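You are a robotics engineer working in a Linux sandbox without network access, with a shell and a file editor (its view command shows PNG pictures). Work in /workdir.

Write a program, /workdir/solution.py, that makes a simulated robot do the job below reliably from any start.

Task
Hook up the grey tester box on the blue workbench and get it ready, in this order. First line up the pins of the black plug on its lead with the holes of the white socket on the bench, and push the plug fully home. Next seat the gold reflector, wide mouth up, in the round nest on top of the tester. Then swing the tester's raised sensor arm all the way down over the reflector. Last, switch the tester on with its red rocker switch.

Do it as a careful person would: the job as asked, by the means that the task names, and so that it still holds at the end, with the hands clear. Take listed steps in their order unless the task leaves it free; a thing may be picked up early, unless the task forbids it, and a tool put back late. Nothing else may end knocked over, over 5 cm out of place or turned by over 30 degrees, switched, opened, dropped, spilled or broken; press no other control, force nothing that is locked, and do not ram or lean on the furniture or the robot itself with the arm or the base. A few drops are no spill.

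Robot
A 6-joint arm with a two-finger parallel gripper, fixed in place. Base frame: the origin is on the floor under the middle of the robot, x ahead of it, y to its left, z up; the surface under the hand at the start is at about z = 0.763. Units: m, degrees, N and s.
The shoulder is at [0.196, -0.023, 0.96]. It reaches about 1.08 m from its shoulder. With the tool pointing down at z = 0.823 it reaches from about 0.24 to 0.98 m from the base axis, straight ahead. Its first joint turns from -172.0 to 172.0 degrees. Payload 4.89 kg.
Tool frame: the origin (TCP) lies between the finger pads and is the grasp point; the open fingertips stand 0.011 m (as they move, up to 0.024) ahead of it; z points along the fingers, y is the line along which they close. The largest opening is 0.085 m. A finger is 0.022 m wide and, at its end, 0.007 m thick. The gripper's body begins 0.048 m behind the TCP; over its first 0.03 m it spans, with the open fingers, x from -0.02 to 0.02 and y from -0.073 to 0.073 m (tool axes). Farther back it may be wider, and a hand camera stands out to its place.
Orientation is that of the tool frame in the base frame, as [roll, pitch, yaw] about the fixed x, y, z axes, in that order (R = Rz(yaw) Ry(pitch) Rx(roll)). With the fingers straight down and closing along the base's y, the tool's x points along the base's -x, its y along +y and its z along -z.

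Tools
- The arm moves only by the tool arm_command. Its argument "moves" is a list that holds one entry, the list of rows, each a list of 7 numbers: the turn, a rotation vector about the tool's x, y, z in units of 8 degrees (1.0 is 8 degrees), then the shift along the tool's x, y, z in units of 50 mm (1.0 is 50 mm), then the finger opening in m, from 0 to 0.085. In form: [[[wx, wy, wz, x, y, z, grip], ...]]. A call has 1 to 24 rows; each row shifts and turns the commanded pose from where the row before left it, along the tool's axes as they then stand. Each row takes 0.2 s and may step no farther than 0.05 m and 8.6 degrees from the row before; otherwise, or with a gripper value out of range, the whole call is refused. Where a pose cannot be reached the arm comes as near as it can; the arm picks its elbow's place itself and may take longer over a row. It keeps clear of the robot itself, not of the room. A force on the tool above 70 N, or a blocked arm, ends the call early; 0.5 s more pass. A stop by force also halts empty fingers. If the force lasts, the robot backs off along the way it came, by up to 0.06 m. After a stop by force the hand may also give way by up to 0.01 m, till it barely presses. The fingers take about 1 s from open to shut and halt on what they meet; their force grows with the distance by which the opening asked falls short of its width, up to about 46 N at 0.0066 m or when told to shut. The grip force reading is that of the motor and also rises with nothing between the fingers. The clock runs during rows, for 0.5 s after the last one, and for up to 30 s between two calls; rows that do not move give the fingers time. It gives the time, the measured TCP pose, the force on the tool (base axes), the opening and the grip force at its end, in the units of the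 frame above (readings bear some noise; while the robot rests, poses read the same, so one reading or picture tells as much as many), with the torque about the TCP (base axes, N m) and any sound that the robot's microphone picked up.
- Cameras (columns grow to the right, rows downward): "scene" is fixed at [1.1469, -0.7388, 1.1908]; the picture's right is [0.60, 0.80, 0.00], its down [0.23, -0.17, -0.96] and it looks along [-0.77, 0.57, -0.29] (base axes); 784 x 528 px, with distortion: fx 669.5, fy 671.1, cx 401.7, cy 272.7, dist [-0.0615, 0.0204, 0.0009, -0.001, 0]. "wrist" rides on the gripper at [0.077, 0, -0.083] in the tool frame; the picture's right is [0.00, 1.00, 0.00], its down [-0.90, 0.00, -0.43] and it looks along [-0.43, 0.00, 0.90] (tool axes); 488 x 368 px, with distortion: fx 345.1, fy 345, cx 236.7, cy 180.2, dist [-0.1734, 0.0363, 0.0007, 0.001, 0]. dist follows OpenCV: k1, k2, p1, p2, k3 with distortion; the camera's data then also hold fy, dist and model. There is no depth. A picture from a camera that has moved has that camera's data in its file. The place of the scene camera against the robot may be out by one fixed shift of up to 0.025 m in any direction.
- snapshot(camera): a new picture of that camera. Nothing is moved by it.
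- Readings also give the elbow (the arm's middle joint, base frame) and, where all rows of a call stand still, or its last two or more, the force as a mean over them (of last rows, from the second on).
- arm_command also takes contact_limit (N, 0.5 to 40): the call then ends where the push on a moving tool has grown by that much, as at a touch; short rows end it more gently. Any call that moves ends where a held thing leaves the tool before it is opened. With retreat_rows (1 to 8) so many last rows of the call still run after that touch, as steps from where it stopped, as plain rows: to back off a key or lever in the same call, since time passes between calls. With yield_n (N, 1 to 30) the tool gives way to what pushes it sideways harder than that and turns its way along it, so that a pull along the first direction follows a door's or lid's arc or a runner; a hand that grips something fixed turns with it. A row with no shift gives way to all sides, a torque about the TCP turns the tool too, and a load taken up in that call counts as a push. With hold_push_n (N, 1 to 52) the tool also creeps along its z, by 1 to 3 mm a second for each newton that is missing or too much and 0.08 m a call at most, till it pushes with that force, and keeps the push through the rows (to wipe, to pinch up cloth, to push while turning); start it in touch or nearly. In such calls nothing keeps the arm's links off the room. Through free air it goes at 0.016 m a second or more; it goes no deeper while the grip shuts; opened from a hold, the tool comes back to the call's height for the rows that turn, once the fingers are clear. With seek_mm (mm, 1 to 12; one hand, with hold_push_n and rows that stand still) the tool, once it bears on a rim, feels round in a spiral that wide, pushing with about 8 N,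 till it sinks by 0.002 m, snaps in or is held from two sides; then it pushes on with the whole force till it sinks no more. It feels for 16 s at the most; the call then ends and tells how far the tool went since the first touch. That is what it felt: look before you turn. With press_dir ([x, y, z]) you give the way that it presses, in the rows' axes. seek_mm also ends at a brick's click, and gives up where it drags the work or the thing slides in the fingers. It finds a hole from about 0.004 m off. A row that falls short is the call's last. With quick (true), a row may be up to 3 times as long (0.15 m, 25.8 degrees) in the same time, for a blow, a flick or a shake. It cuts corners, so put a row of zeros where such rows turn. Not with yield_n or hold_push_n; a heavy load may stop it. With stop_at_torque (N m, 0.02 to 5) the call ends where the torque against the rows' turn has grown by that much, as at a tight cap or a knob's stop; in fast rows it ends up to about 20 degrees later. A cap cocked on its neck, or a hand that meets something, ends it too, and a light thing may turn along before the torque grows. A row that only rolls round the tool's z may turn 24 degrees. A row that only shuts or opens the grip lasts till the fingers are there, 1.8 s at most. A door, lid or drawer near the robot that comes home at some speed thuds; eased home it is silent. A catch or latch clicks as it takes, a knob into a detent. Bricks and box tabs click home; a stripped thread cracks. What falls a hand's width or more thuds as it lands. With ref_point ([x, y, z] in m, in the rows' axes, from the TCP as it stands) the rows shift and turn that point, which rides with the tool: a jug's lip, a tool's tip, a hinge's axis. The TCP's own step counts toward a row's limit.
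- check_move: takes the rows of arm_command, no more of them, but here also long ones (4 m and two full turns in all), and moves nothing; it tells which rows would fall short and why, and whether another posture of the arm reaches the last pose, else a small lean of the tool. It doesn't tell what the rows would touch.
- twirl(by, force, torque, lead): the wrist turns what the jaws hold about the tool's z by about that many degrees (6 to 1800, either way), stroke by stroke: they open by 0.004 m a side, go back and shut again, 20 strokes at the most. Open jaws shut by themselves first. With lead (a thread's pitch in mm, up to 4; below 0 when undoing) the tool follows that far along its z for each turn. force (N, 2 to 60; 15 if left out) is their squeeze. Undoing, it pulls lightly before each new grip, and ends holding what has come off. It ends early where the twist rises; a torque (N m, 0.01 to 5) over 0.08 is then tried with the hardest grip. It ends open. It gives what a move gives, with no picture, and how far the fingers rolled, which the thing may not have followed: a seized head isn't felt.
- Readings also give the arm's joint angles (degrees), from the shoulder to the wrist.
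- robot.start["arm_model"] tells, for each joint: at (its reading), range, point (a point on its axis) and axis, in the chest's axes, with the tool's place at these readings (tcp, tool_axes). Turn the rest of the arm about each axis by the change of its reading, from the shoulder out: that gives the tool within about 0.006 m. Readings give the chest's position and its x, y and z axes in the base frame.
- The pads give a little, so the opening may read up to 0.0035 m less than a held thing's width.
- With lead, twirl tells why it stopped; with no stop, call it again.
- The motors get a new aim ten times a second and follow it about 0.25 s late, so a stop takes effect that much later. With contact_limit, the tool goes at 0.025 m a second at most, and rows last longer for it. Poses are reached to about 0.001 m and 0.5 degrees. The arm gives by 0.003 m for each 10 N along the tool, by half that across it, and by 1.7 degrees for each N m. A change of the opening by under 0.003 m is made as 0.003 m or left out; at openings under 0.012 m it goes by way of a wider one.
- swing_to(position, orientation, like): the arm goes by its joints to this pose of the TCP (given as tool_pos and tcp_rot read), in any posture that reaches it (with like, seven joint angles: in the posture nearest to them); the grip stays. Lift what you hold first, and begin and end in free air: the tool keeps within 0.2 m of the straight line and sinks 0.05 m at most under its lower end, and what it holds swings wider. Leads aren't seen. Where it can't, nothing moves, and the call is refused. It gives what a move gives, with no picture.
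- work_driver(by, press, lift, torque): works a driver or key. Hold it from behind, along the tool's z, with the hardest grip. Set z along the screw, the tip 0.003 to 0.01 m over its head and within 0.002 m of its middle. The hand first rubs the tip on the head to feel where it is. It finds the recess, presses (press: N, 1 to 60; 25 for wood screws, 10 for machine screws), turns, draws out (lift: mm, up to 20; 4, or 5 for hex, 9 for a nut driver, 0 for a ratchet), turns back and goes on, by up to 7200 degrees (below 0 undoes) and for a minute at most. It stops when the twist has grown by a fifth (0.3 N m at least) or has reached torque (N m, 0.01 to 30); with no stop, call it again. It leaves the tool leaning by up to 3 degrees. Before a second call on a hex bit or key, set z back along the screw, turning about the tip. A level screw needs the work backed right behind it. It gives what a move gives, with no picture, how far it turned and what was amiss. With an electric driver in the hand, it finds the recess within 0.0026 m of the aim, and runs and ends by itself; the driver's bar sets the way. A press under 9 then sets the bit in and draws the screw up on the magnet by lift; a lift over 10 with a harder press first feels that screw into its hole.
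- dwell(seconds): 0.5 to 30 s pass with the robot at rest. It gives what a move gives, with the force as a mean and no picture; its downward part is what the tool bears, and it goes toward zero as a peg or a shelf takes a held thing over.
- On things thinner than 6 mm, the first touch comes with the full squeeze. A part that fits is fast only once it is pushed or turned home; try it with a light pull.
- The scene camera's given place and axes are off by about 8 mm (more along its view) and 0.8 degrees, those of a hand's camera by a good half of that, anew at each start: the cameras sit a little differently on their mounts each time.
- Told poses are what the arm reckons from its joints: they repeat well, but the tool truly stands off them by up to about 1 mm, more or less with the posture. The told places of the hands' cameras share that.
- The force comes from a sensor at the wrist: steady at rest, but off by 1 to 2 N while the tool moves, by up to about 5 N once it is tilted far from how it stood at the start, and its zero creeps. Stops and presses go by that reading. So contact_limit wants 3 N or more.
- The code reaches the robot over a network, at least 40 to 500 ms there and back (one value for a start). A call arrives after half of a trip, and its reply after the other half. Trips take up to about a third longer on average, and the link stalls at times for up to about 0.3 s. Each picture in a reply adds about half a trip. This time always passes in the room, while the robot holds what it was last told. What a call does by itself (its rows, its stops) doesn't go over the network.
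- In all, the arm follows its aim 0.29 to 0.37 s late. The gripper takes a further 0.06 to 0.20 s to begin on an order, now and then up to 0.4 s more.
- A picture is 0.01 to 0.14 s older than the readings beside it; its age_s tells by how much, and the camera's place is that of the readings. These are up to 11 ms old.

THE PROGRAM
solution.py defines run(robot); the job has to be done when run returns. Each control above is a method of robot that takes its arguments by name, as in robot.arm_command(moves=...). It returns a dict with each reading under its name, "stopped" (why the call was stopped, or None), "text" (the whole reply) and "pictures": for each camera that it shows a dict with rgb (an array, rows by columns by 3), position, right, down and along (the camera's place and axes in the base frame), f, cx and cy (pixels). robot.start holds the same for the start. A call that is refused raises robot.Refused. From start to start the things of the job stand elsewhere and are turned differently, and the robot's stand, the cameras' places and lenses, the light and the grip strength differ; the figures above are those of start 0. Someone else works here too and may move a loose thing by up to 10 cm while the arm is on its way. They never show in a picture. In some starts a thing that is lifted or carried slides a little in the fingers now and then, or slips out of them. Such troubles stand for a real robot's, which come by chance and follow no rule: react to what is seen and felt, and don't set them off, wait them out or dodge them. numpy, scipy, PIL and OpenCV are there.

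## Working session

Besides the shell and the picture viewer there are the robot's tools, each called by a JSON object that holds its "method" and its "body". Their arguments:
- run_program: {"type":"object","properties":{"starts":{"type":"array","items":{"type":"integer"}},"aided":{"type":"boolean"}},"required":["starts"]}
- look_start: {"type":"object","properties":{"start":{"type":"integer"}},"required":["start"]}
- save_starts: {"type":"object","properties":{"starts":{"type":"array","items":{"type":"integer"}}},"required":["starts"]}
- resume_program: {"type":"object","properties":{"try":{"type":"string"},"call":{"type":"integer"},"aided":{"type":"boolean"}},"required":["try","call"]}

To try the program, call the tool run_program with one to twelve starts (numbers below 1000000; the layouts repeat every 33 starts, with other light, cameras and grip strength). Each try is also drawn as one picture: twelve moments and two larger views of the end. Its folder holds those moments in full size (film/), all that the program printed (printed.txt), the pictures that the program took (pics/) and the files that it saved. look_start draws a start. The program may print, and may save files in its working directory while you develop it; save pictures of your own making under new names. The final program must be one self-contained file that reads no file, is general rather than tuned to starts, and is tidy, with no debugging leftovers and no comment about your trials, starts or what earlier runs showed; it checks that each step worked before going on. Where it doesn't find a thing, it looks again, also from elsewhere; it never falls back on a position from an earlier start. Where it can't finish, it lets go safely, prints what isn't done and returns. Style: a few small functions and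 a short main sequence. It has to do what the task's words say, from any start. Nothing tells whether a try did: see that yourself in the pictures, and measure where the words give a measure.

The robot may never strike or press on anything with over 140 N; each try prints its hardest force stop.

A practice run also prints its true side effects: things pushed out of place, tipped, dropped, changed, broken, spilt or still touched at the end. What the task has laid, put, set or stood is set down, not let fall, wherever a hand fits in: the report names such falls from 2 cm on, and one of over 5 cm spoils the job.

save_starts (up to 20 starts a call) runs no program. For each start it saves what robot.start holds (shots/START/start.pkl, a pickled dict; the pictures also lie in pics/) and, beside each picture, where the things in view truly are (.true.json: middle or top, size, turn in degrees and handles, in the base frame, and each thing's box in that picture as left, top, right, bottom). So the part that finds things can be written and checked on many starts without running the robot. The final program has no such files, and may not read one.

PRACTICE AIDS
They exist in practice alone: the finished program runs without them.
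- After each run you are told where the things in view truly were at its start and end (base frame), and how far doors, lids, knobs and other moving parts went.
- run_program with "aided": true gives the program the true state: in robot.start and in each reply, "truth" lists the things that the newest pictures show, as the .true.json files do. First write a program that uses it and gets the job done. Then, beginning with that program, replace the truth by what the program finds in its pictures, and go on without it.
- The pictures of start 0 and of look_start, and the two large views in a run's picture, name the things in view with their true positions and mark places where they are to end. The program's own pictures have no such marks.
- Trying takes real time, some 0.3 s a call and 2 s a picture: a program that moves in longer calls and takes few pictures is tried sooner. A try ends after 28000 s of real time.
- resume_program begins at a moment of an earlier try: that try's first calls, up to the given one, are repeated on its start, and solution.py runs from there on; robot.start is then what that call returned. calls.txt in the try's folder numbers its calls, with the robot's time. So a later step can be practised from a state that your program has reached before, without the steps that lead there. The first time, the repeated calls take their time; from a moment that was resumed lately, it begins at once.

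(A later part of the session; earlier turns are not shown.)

```bash
cd /workdir/dev; ls -la | head -80; wc -l main.py main_v6.py
```

```text
total 24688
drwxr-xr-x 2 agent agent    4096 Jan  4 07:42 .
drwxr-xr-x 7 agent agent    4096 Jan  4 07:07 ..
-rw-r--r-- 1 agent agent    2578 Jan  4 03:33 base.py
-rw-r--r-- 1 agent agent    2459 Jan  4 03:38 base2.py
-rwxr-xr-x 1 agent agent     250 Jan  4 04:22 brief.sh
-rw-r--r-- 1 agent agent     493 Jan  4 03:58 calls.py
-rw-r--r-- 1 agent agent    2823 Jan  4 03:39 core.py
-rw-r--r-- 1 agent agent     502 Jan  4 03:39 data.py
-rw-r--r-- 1 agent agent   27960 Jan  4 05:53 false_sock.npy
-rw-r--r-- 1 agent agent  159647 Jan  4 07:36 m0.png
-rw-r--r-- 1 agent agent 1078180 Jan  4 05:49 m1.png
-rw-r--r-- 1 agent agent 1746168 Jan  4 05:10 m2.png
-rw-r--r-- 1 agent agent 3519627 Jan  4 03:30 m3.png
-rw-r--r-- 1 agent agent  905538 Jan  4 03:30 m4.png
-rw-r--r-- 1 agent agent   51903 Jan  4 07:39 main.py
-rw-r--r-- 1 agent agent   43829 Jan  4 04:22 main_v1.py
-rw-r--r-- 1 agent agent   46302 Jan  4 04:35 main_v2.py
-rw-r--r-- 1 agent agent   48206 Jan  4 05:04 main_v3.py
-rw-r--r-- 1 agent agent   50266 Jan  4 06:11 main_v4.py
-rw-r--r-- 1 agent agent   50411 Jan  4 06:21 main_v5.py
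-rw-r--r-- 1 agent agent   50894 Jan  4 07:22 main_v6.py
-rw-r--r-- 1 agent agent   52367 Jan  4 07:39 main_v7.py
-rw-r--r-- 1 agent agent    1900 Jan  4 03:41 marks.py
-rw-r--r-- 1 agent agent     920 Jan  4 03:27 mont.py
-rw-r--r-- 1 agent agent    1082 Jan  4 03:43 mounts.pkl
-rw-r--r-- 1 agent agent    3723 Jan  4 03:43 plugfit.py
-rw-r--r-- 1 agent agent    1934 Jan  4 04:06 replay.py
-rw-r--r-- 1 agent agent 3615874 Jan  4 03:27 scene0.png
-rw-r--r-- 1 agent agent 3461946 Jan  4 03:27 scene12.png
-rw-r--r-- 1 agent agent 1121161 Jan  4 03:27 scene18.png
-rw-r--r-- 1 agent agent 3435348 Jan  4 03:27 scene6.png
-rw-r--r-- 1 agent agent     623 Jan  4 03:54 show.py
-rw-r--r-- 1 agent agent    1625 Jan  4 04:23 smoke.py
-rw-r--r-- 1 agent agent    1891 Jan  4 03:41 t1.py
-rw-r--r-- 1 agent agent    2039 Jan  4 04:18 t10.py
-rw-r--r-- 1 agent agent     884 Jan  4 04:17 t11.py
-rw-r--r-- 1 agent agent    1974 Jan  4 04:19 t12.py
-rw-r--r-- 1 agent agent     384 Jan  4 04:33 t13.py
-rw-r--r-- 1 agent agent     840 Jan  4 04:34 t14.py
-rw-r--r-- 1 agent agent     532 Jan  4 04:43 t15.py
-rw-r--r-- 1 agent agent    1960 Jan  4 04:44 t16.py
-rw-r--r-- 1 agent agent     843 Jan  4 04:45 t17.py
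-rw-r--r-- 1 agent agent    2146 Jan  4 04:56 t18.py
-rw-r--r-- 1 agent agent     916 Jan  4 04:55 t19.py
-rw-r--r-- 1 agent agent    1622 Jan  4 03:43 t1b.py
-rw-r--r-- 1 agent agent     955 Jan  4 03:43 t2.py
-rw-r--r-- 1 agent agent     338 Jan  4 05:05 t20.py
-rw-r--r-- 1 agent agent    1343 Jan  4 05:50 t21.py
-rw-r--r-- 1 agent agent    1419 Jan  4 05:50 t22.py
-rw-r--r-- 1 agent agent    1196 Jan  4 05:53 t23.py
-rw-r--r-- 1 agent agent    1446 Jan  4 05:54 t24.py
-rw-r--r-- 1 agent agent    1213 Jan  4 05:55 t25.py
-rw-r--r-- 1 agent agent     629 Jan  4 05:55 t26.py
-rw-r--r-- 1 agent agent    1349 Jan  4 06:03 t27.py
-rw-r--r-- 1 agent agent     946 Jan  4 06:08 t28.py
-rw-r--r-- 1 agent agent    1173 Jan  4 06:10 t29.py
-rw-r--r-- 1 agent agent    1312 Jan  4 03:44 t3.py
-rw-r--r-- 1 agent agent     911 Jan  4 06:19 t30.py
-rw-r--r-- 1 agent agent    1158 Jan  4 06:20 t31.py
-rw-r--r-- 1 agent agent    1597 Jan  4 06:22 t32.py
-rw-r--r-- 1 agent agent    1315 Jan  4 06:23 t33.py
-rw-r--r-- 1 agent agent     851 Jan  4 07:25 t34.py
-rw-r--r-- 1 agent agent    1950 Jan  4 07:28 t35.py
-rw-r--r-- 1 agent agent    1538 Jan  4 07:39 t36.py
-rw-r--r-- 1 agent agent    2211 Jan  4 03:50 t4.py
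-rw-r--r-- 1 agent agent     931 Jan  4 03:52 t5.py
-rw-r--r-- 1 agent agent     861 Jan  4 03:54 t6.py
-rw-r--r-- 1 agent agent     987 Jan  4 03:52 t7.py
-rw-r--r-- 1 agent agent    1883 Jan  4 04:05 t8.py
-rw-r--r-- 1 agent agent    1380 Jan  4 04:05 t9.py
-rw-r--r-- 1 agent agent     871 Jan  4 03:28 tab.py
-rw-r--r-- 1 agent agent    1129 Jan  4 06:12 trace.py
-rw-r--r-- 1 agent agent    1081 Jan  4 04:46 wrap.py
-rw-r--r-- 1 agent agent     899 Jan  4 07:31 wrapclear.py
-rw-r--r-- 1 agent agent    2115 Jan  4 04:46 wrapdrop.py
-rw-r--r-- 1 agent agent     907 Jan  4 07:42 wrapgrips.py
-rw-r--r-- 1 agent agent     731 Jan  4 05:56 wrapmove.py
-rw-r--r-- 1 agent agent     753 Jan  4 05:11 wrapresume.py
-rw-r--r-- 1 agent agent     328 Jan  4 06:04 wrapresume2.py
  1159 main.py
  1142 main_v6.py
  2301 total
```

```bash
cd /workdir/dev; sed -n 1,520p main.py
```

```text
"""Get the beam tester ready: plug it in, seat the gold reflector, swing the sensor arm, switch on.

Lengths are metres and angles degrees. A pose is (place, axes) in the base frame.
The wrist camera's mount is calibrated on the tester's marks and the socket's holes; the plug,
the reflector and the sensor head are found by fitting their outlines to the pictures.
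"""
import itertools

import cv2
import numpy as np
from scipy import ndimage
from scipy.linalg import block_diag
from scipy.optimize import least_squares, minimize
from scipy.spatial.transform import Rotation

UP = np.array([0.0, 0.0, 1.0])
SHOULDER = np.array([0.06, 0.0, 0.96])
BENCH_ABOUT = 0.763
OPEN = 0.085
PLUG_OPENING = 0.046
TRIES = 6

# The tester, in its own axes: origin in the middle of the nest, x from the switch to the button.
TESTER_MARKS = np.array([[0.075, -0.0594, 0.0057], [0.117, -0.060, 0.0041], [0.0, 0.0, 0.0]])
TESTER_HEIGHT = 0.045
TESTER_BOX = (-0.048, -0.090, -TESTER_HEIGHT), (0.140, 0.070, 0.0)
TESTER_TOP = (-0.042, -0.084, 0.0), (0.134, 0.064, 0.0)
NEST_BOX = (-0.032, -0.032, 0.0), (0.032, 0.032, 0.013)
LEAD_OUTLET = np.array([0.140, 0.045, -0.025])
LEAD_LENGTH = 0.44
ROCKER_ON_END = np.array([0.075, -0.071, 0.0115])
DISPLAY_BOX = (0.072, -0.022, 0.002), (0.120, -0.006, 0.002)
POST = np.array([0.075, 0.0518, 0.0])
HEAD_TOP, KNOB_TOP = 0.116, 0.137

# The socket (its plate, base and conduit): origin between the holes, x through them.
SOCKET_HOLES = np.array([[0.0095, 0.0, 0.0], [-0.0095, 0.0, 0.0]])
SOCKET_HEIGHT = 0.042
SOCKET_BOXES = [((-0.043, -0.043, -0.022), (0.043, 0.043, 0.0)),
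                ((-0.05, -0.05, -SOCKET_HEIGHT), (0.05, 0.05, -0.02)),
                ((0.05, -0.01, -SOCKET_HEIGHT), (0.2, 0.01, -0.02))]

# The plug: origin in the middle of its body, pins along -z, lead along -x.
PLUG_HALF = np.array([0.0168, 0.0178, 0.015])
PIN_TIPS = np.array([0.0, 0.0, -0.034])

# The reflector: origin in the middle of its mouth, z out of the mouth.
REFLECTOR_FOOT = np.array([0.0, 0.0, -0.047])


class Unfinished(Exception):
    """A step of the job cannot be done."""


# ---------------------------------------------------------------- geometry

def unit(v):
    return v / np.linalg.norm(v, axis=-1, keepdims=True)


def rotation(vector):
    return Rotation.from_rotvec(vector).as_matrix()


def turn_of(axes):
    return Rotation.from_matrix(axes).as_rotvec()


def yawed(angle):
    return rotation(UP * np.radians(angle))


def heading(v):
    return np.degrees(np.arctan2(v[1], v[0]))


def wrapped(angle):
    return (angle + 180) % 360 - 180


def tilt(axes):
    return np.degrees(np.arccos(np.clip(axes[2, 2], -1, 1)))


def righted(axes, share=1.0):
    """These axes, turned by that share of the shortest way that makes their z upright."""
    return rotation(unit(np.cross(axes[:, 2], UP) + 1e-12) * np.radians(tilt(axes)) * share) @ axes


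def facing(angle, lean=0.0):
    """The tool's axes with the fingers down, leant about their closing line, camera at this heading."""
    return yawed(angle) @ np.diag([1.0, -1.0, -1.0]) @ rotation([0, np.radians(lean), 0])


def placed(pose, points):
    return pose[0] + np.asarray(points) @ pose[1].T


def local(pose, points):
    return (points - pose[0]) @ pose[1]


def shifted(pose, shift):
    return pose[0] + shift, pose[1]


def carried(held, start, goal):
    """The pose that `held` has after riding along from `start` to `goal`."""
    return placed(goal, local(start, held[0])), goal[1] @ start[1].T @ held[1]


def backed(pose, distance):
    return shifted(pose, -distance * pose[1][:, 2])


def circle(radius, z=0.0, count=36):
    t = np.linspace(0, 2 * np.pi, count, endpoint=False)
    return np.column_stack([radius * np.cos(t), radius * np.sin(t), np.full(count, z)])


def box_points(box, step=1.0):
    spans = [np.linspace(a, b, 2 + int(abs(b - a) / step)) for a, b in zip(*box)]
    return np.array(list(itertools.product(*spans)))


def box_distance(box, points):
    beyond = np.maximum(np.array(box[0]) - points, points - np.array(box[1]))
    return np.linalg.norm(np.maximum(beyond, 0), axis=-1) + np.minimum(beyond.max(-1), 0)


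def level_grid(middle, half, step):
    span = np.arange(-round(half / step), round(half / step) + 1) * step
    return middle + np.stack(np.meshgrid(span, span, [0.0], indexing="ij"), -1)[:, :, 0]


MOUTH = circle(0.0367, -0.0008, 60)
FOOT_HOLE = circle(0.0125, REFLECTOR_FOOT[2])

# A shape is the hull of equal balls: (their centres, their radius).
PLUG = box_points((0.005 - PLUG_HALF, PLUG_HALF - 0.005)), 0.005
BOWL = np.vstack([MOUTH, circle(0.029, -0.018), circle(0.0205, -0.036), circle(0.0145, -0.047)]), 0.0008
HEAD = np.vstack([circle(0.016, 0.094), circle(0.016, HEAD_TOP - 0.002)]), 0.002


# ---------------------------------------------------------------- the arm

def bearing(place):
    """The angle of the arm's first joint when the tool is at this place."""
    out = (place - SHOULDER)[:2]
    return heading(out) - np.degrees(np.arcsin(0.127 / max(np.linalg.norm(out), 0.2)))


def wrist_angle(pose):
    """The angle of the arm's last joint from the middle of its range."""
    return wrapped(heading(pose[1][:, 0]) - bearing(pose[0]) - 180)


def overreach(pose):
    """How far the wrist would lie beyond the arm's easy reach."""
    return max(np.linalg.norm(backed(pose, 0.242)[0] - SHOULDER) - 0.9, 0)


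def in_reach(pose):
    """The pose, drawn back toward the shoulder if it lies too far out."""
    return shifted(pose, -1.1 * overreach(pose) * unit((pose[0] - SHOULDER) * [1, 1, 0]))


def strain(pose):
    """A cost for poses at the end of the wrist's range or the arm's reach."""
    return 3 * max(abs(wrist_angle(pose)) - 155, 0) + 4000 * max(overreach(pose) - 0.01, 0)


def spin_between(start, goal):
    """The turn about the vertical from start to goal that stays in the wrist's range."""
    return wrist_angle(goal) - wrist_angle(start) + wrapped(bearing(goal[0]) - bearing(start[0]))


def path(stops, step):
    """Poses along straight legs through the stops, at most `step` and 8 degrees apart."""
    poses = []
    for start, goal in zip(stops, stops[1:]):
        shift, spin = goal[0] - start[0], spin_between(start, goal)
        lean = turn_of((yawed(spin) @ start[1]).T @ goal[1])
        turn = abs(spin) + np.degrees(np.linalg.norm(lean))
        count = int(np.ceil(max(np.linalg.norm(shift) / step, turn / 8, 1)))
        for t in np.arange(1, count + 1) / count:
            poses.append((start[0] + shift * t, yawed(spin * t) @ start[1] @ rotation(lean * t)))
    return poses


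def tip_reach(opening):
    """How far the fingertips stand ahead of the grasp point."""
    return 0.011 + 0.013 * (1 - (opening / OPEN) ** 2.5)


def finger_boxes(opening):
    y, z = opening / 2, tip_reach(opening)
    one = [((-0.011, y, z - 0.04), (0.011, y + 0.008, z)),
           ((-0.011, y, z - 0.04), (0.011, y + 0.018, z - 0.012)),
           ((-0.02, y, -0.05), (0.02, y + 0.032, z - 0.036))]
    return [np.array(box) * [1, side, 1] for box in one for side in (1, -1)]


def hand_points(opening):
    """Points all over the fingers, the gripper's body and the camera, in the tool's axes."""
    body = [((-0.02, -0.073, -0.08), (0.02, 0.073, -0.048)),
            ((-0.06, -0.04, -0.26), (0.04, 0.04, -0.07)),
            ((0.04, -0.02, -0.115), (0.105, 0.02, -0.062))]
    fingers = finger_boxes(opening)
    return np.vstack([box_points(box, 0.006) for box in fingers[:4]]
                     + [box_points(box, 0.015) for box in fingers[4:] + body])


class Hand:
    """The robot, moved by poses. `mount` is the calibration of its wrist camera."""

    def __init__(self, robot):
        self.robot, self.reading, self.opening = robot, robot.start, OPEN
        self.mount = np.zeros(6)
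        eye = View(robot.start["pictures"]["wrist"], self.mount).pose
        self.eye, self.sight = local(self.pose, eye[0]), eye[1][:, 2] @ self.pose[1]

    @property
    def pose(self):
        axes = Rotation.from_euler("xyz", self.reading["tcp_rot"], degrees=True).as_matrix()
        return np.array(self.reading["tool_pos"]), axes

    @property
    def width(self):
        return self.reading["grip_width"]

    @property
    def lost(self):
        """Whether the last move ended because a held thing left the fingers."""
        return "left the tool" in (self.reading["stopped"] or "")

    def rows(self, poses):
        """The turns and shifts that lead from the present pose through these."""
        return [[*np.degrees(turn_of(a[1].T @ b[1])) / 8, *local(a, b[0]) / 0.05]
                for a, b in zip([self.pose] + poses, poses)]

    def gripped(self, rows):
        return [[float(x) for x in row] + [self.opening] for row in rows]

    def send(self, rows, **options):
        """Run the rows; tell whether they ran to their end."""
        for first in range(0, len(rows), 24):
            self.reading = self.robot.arm_command(moves=[self.gripped(rows[first:first + 24])], **options)
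            if self.reading["stopped"] or "out of reach" in self.reading["text"]:
                return False
        return True

    def reaches(self, stops):
        poses = path([self.pose, *stops], 0.05)
        rows = self.rows(poses[::-(len(poses) // 24 + 1)][::-1])
        return "fall short" not in self.robot.check_move(moves=[self.gripped(rows)])["text"]

    def cheapest(self, options):
        """Of (cost, stops) pairs, the cheapest stops that the arm can pass through."""
        ranked = [stops for _, stops in sorted(options, key=lambda option: option[0])]
        return next(filter(self.reaches, ranked[:30]), ranked[0])

    def move(self, *stops, step=0.035, **options):
        return self.send(self.rows(path([self.pose, *stops], step)) + [[0] * 6], **options)

    def rise(self, height):
        return self.move(shifted(self.pose, UP * height), step=0.02)

    def feel(self, shift, force):
        """Shift slowly; tell whether something stopped the tool with that force."""
        return not self.move(shifted(self.pose, shift), step=0.004, contact_limit=force)

    def push(self, force, **options):
        """Press straight down with this force."""
        self.send([[0] * 6] * 10, hold_push_n=force, press_dir=(-UP @ self.pose[1]).tolist(), **options)

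    def grip(self, opening):
        self.opening = opening
        self.send([[0] * 6])

    def let_go(self, opening):
        self.grip(opening)
        self.move(backed(self.pose, 0.06), step=0.015)

    def viewpoint(self, target, distance, side, lean=0.0):
        """The pose from which the camera, at heading `side`, looks at the target."""
        axes = facing(side, lean)
        return target - axes @ (self.eye + self.sight * distance), axes

    def view(self):
        """A new picture of the wrist camera, with the fingers masked."""
        view = View(self.robot.snapshot(camera="wrist")["pictures"]["wrist"], self.mount)
        view.hide([placed(self.pose, box_points(box)) for box in finger_boxes(self.width)])
        return view


# ---------------------------------------------------------------- pictures

class View:
    """A picture and its camera. Colours are relative to the bench's; hidden pixels are NaN."""

    def __init__(self, picture, mount):
        rgb = picture["rgb"].astype(np.float32) + 8
        self.rgb = rgb / self.bench_colour(rgb)
        axes = np.column_stack([picture[k] for k in ("right", "down", "along")])
        self.told = np.array(picture["position"]), Rotation.from_matrix(axes).as_matrix()
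        self.focal = np.array([picture["f"], picture.get("fy", picture["f"])])
        self.centre = np.array([picture["cx"], picture["cy"]])
        self.dist = np.array(picture.get("dist", np.zeros(5)), float)
        self.mount = mount

    @staticmethod
    def bench_colour(rgb):
        """The colour of the bluest part of the picture that is not in shadow."""
        pixels = rgb[::4, ::4].reshape(-1, 3)
        pixels = pixels[pixels[:, 1] > 0.6 * np.percentile(pixels[:, 1], 60)]
        blue = pixels[:, 1:].sum(1) / pixels[:, 0]
        return np.median(pixels[blue > 0.94 * np.percentile(blue, 80)], 0)

    @property
    def pose(self):
        return placed(self.told, self.mount[3:]), self.told[1] @ rotation(self.mount[:3])

    def project(self, points):
        q = local(self.pose, points)
        x, y = np.moveaxis(np.clip(q[..., :2] / np.maximum(q[..., 2:], 1e-3), -1.5, 1.5), -1, 0)
        k1, k2, p1, p2, k3 = self.dist
        r2 = x * x + y * y
        radial = 1 + r2 * (k1 + r2 * (k2 + r2 * k3))
        u = x * radial + 2 * p1 * x * y + p2 * (r2 + 2 * x * x)
        v = y * radial + 2 * p2 * x * y + p1 * (r2 + 2 * y * y)
        return np.stack([u, v], -1) * self.focal + self.centre

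    def at(self, points):
        """The colours shown at a table of points."""
        pixels = self.project(points).astype(np.float32)
        return cv2.remap(self.rgb, pixels, None, cv2.INTER_LINEAR, borderValue=(np.nan,) * 3)

    def cover(self, solids):
        """The pixels that these convex solids cover."""
        mask = np.zeros(self.rgb.shape[:2], np.uint8)
        for corners in solids:
            cv2.fillConvexPoly(mask, cv2.convexHull(np.int32(np.round(self.project(corners)))), 1)
        return cv2.dilate(mask, np.ones((3, 3))) > 0

    def hide(self, solids):
        self.rgb[self.cover(solids)] = np.nan


def blurred(image, sigma):
    seen = np.isfinite(image).astype(np.float32)
    total = cv2.GaussianBlur(np.nan_to_num(image), (0, 0), sigma)
    return np.where(seen > 0, total / (cv2.GaussianBlur(seen, (0, 0), sigma) + 1e-6), np.nan)


def disc(radius):
    return cv2.getStructuringElement(cv2.MORPH_ELLIPSE, (2 * int(radius) + 1,) * 2)


def peaks(score, spacing, least):
    """Cells where the score peaks, the highest first."""
    score = np.nan_to_num(score)
    tops = np.argwhere((score == ndimage.maximum_filter(score, int(spacing))) & (score > least))
    return sorted(map(tuple, tops), key=lambda cell: -score[cell])[:30]


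def spots(score, grid, radius, least, within=True):
    """Middles of the spots of about this radius that stand out in a score over a level grid."""
    size = radius / (grid[1, 0, 0] - grid[0, 0, 0])
    contrast = (blurred(score, size / 2) - blurred(score, size * 2)) * within
    found, reach = [], round(2 * size)
    for i, j in peaks(contrast, 3 * size, least):
        window = np.s_[max(i - reach, 0):i + reach + 1, max(j - reach, 0):j + reach + 1]
        patch = cv2.GaussianBlur(score[window], (0, 0), size / 6)
        if np.isfinite(patch).all():
            patch -= np.median(np.r_[patch[0], patch[-1], patch[:, 0], patch[:, -1]])
            weight = np.clip(patch / max(np.percentile(patch, 95), 1e-6) - 0.3, 1e-9, 0.3)
            found.append(np.tensordot(weight, grid[window], 2) / weight.sum())
    return found


def blobs(mask, grid, radius):
    """Middles of the free-standing blobs of about this radius in a mask over a level grid."""
    size = radius / (grid[1, 0, 0] - grid[0, 0, 0])
    solid = cv2.morphologyEx(np.float32(mask), cv2.MORPH_CLOSE, disc(0.15 * size))
    solid = cv2.morphologyEx(solid, cv2.MORPH_OPEN, disc(0.4 * size))
    score = cv2.GaussianBlur(solid, (0, 0), 0.6 * size) - cv2.GaussianBlur(solid, (0, 0), 1.5 * size)
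    return [grid[cell] for cell in peaks(score, 3 * size, 0.3)]


def tester_marks(view, grid):
    """The red, the green and the yellow spots in view."""
    r, g, b = np.moveaxis(np.log(view.at(grid)), -1, 0)
    return (spots(r - g, grid, 0.010, 0.15), spots(2 * g - r - b, grid, 0.008, 0.2),
            spots(r - b, grid, 0.006, 0.1))


def shows_tester(view, pose):
    """Whether the view shows a light top with a dark display at this pose."""
    top, glass = (view.at(placed(pose, box_points(box, 0.004))[None])[0] for box in (TESTER_TOP, DISPLAY_BOX))
    return np.mean(top[:, 0] > 1.25) > 0.45 and np.mean(glass[:, 1] < 0.45) > 0.25


def tester_in(view, grid):
    """The tester's pose, if its switch, button and lamp show in their pattern."""
    for found in map(np.array, itertools.product(*tester_marks(view, grid))):
        axes = yawed(heading(found[1] - found[2]) - heading(TESTER_MARKS[1]))
        pose = np.mean(found - TESTER_MARKS @ axes.T, 0), axes
        if np.abs(local(pose, found) - TESTER_MARKS)[:, :2].max() < 0.007 and shows_tester(view, pose):
            return pose
    return None


def shows_socket(view, holes):
    """Whether the view shows a plain white plate round these two holes, and darker in them."""
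    plate = view.at(holes.mean(0) + np.array([circle(r) for r in (0.002, 0.019, 0.032)])).reshape(-1, 3)
    red, _, blue = np.median(plate, 0)
    plain = np.mean(np.abs(np.log(plate[:, 0] / red)) < 0.25) > 0.9
    return plain and red > 1.4 and blue > 0.9 and view.at(holes[None])[..., 0].max() < 0.86 * red


def holes_in(view, grid):
    """The socket's two holes, if they are in view."""
    red = view.at(grid)[..., 0]
    step = grid[1, 0, 0] - grid[0, 0, 0]
    white = cv2.morphologyEx(np.uint8(red > 1.2), cv2.MORPH_CLOSE, disc(0.006 / step))
    dark = spots(-np.log(red), grid, 0.003, 0.06, cv2.erode(white, disc(0.018 / step)))
    for pair in map(np.array, itertools.combinations(dark, 2)):
        if abs(np.linalg.norm(pair[0] - pair[1]) - 0.019) < 0.0025 and shows_socket(view, pair):
            return pair
    return None


# ---------------------------------------------------------------- outlines

def not_plug(rgb):
    """Low on black and dark grey things, high on the bench and on light ones."""
    return np.maximum((rgb[..., 1] + rgb[..., 2]) / 2 - 0.24 * rgb[..., 0], 0.01)


def yellow(rgb):
    """From -1 on blue and grey things to 1 on gold, whatever the gold mirrors."""
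    return np.nan_to_num(np.clip(10 * np.log(rgb[..., 1] / rgb[..., 2]) - 3, -1, 1))


def not_gold(rgb):
    """Low where a line of colours is warmer, lighter or darker than its plain outer end."""
    outer = rgb[:, -3:].mean(1, keepdims=True)
    r, _, b = np.moveaxis(np.log(rgb / outer), -1, 0)
    return -np.clip(np.maximum(r - b, 1.5 * np.abs(r)), 0, 0.55) / 2 * (outer[..., 0] < 2.2 * outer[..., 2])


def outline(view, shape, pose, count=72):
    """Points along the shape's outline as the camera sees it, and their outward normals."""
    balls, radius = placed(pose, shape[0]) - pose[0], shape[1]
    eye = view.pose[0] - pose[0]
    sight = unit(eye)
    across = unit(np.cross(sight, view.pose[1][:, 0]))
    sides = circle(1.0, count=240) @ np.array([across, np.cross(sight, across), sight])
    spread = (sides @ balls.T + radius) / ((eye - balls) @ sight)
    normals = unit(sides + spread.max(1)[:, None] * sight)
    rim = np.hstack([balls[spread.argmax(1)] + normals * radius, normals])
    rim = np.vstack([rim, rim[:1]])
    along = np.r_[0, np.cumsum(np.linalg.norm(np.diff(rim[:, :3], axis=0), axis=1))]
    even = np.linspace(0, along[-1], count, endpoint=False)
    rim = np.column_stack([np.interp(even, along, column) for column in rim.T])
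    return pose[0] + rim[:, :3], unit(rim[:, 3:])


def edge_gaps(view, shade, points, normals, reach):
    """Per point: pixels to the edge along its normal, the edge's weight (NaN if hidden), pixel size."""
    pixel = np.linalg.norm(points.mean(0) - view.pose[0]) / view.focal[0]
    steps = np.arange(-2 * reach - 2, 2 * reach + 3) / 2
    profile = shade(view.at(points[:, None] + normals[:, None] * steps[:, None] * pixel))
    profile = (profile[:, :-2] + profile[:, 1:-1] + profile[:, 2:]) / 3
    slope, steps = np.nan_to_num(profile[:, 2:] - profile[:, :-2]), steps[2:-2]
    best = np.clip((slope * np.exp(-0.5 * (steps / reach) ** 2)).argmax(1), 1, len(steps) - 2)
    before, top, after = (slope[np.arange(len(best)), best + k] for k in (-1, 0, 1))
    fine = np.clip(0.5 * (after - before) / np.maximum(2 * top - before - after, 1e-6), -1, 1)
    weight = np.where(np.isnan(profile).any(1), np.nan, np.clip(top / 0.05, 0, 1))
    return steps[best] + fine / 2, weight, pixel


def fit(views, shape, shade, guess, slack=(0.02,) * 3 + (60,) * 3, reaches=(6, 5, 4, 3, 3, 2, 2)):
    """The pose near `guess` whose outline lies on the pictures' edges, and the share that does.

    `slack` is how far it may shift along and turn about the guess's axes.
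    A seventh unknown takes up the blur that swells or shrinks a whole outline.
    """
    scale = np.kron(np.eye(2), guess[1].T) / np.r_[slack[:3], np.radians(slack[3:])][:, None]
    prior, pose = block_diag(scale.T @ scale, 4.0), guess
    for reach in reaches:
        rows, gaps, weights = [], [], []
        for view in views:
            points, normals = outline(view, shape, pose)
            gap, weight, pixel = edge_gaps(view, shade, points, normals, reach)
            moved = np.hstack([normals, np.cross(points - pose[0], normals)]) / pixel
            rows.append(np.column_stack([moved, np.ones(len(gap))]))
            gaps.append(gap)
            weights.append(weight)
        rows, gaps, weights = np.vstack(rows), np.concatenate(gaps), np.concatenate(weights)
        strayed = np.r_[pose[0] - guess[0], turn_of(pose[1] @ guess[1].T), 0.0]
        step = np.zeros(7)
        for _ in range(4):
            w = np.nan_to_num(weights) / (1 + ((gaps - rows @ step) / (0.25 * reach)) ** 2)
            step = np.linalg.solve(rows.T @ (rows * w[:, None]) + prior, rows.T @ (w * gaps) - prior @ strayed)
        pose = pose[0] + step[:3], rotation(step[3:6]) @ pose[1]
    hits = weights * np.exp(-0.5 * ((gaps - rows @ step) / (0.25 * reach)) ** 2)
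    return pose, np.nansum(hits) / max(np.isfinite(hits).sum(), len(hits) / 3)


def best_fit(views, shape, shade, guesses, **options):
    return max((fit(views, shape, shade, guess, **options) for guess in guesses), key=lambda f: f[1])


def crossing(views, points):
    """The point nearest to the lines of sight, one from each view through its point."""
    across = [np.eye(3) - np.outer(d, d) for d in (unit(p - v.pose[0]) for v, p in zip(views, points))]
    return np.linalg.solve(sum(across), sum(a @ p for a, p in zip(across, points)))
```

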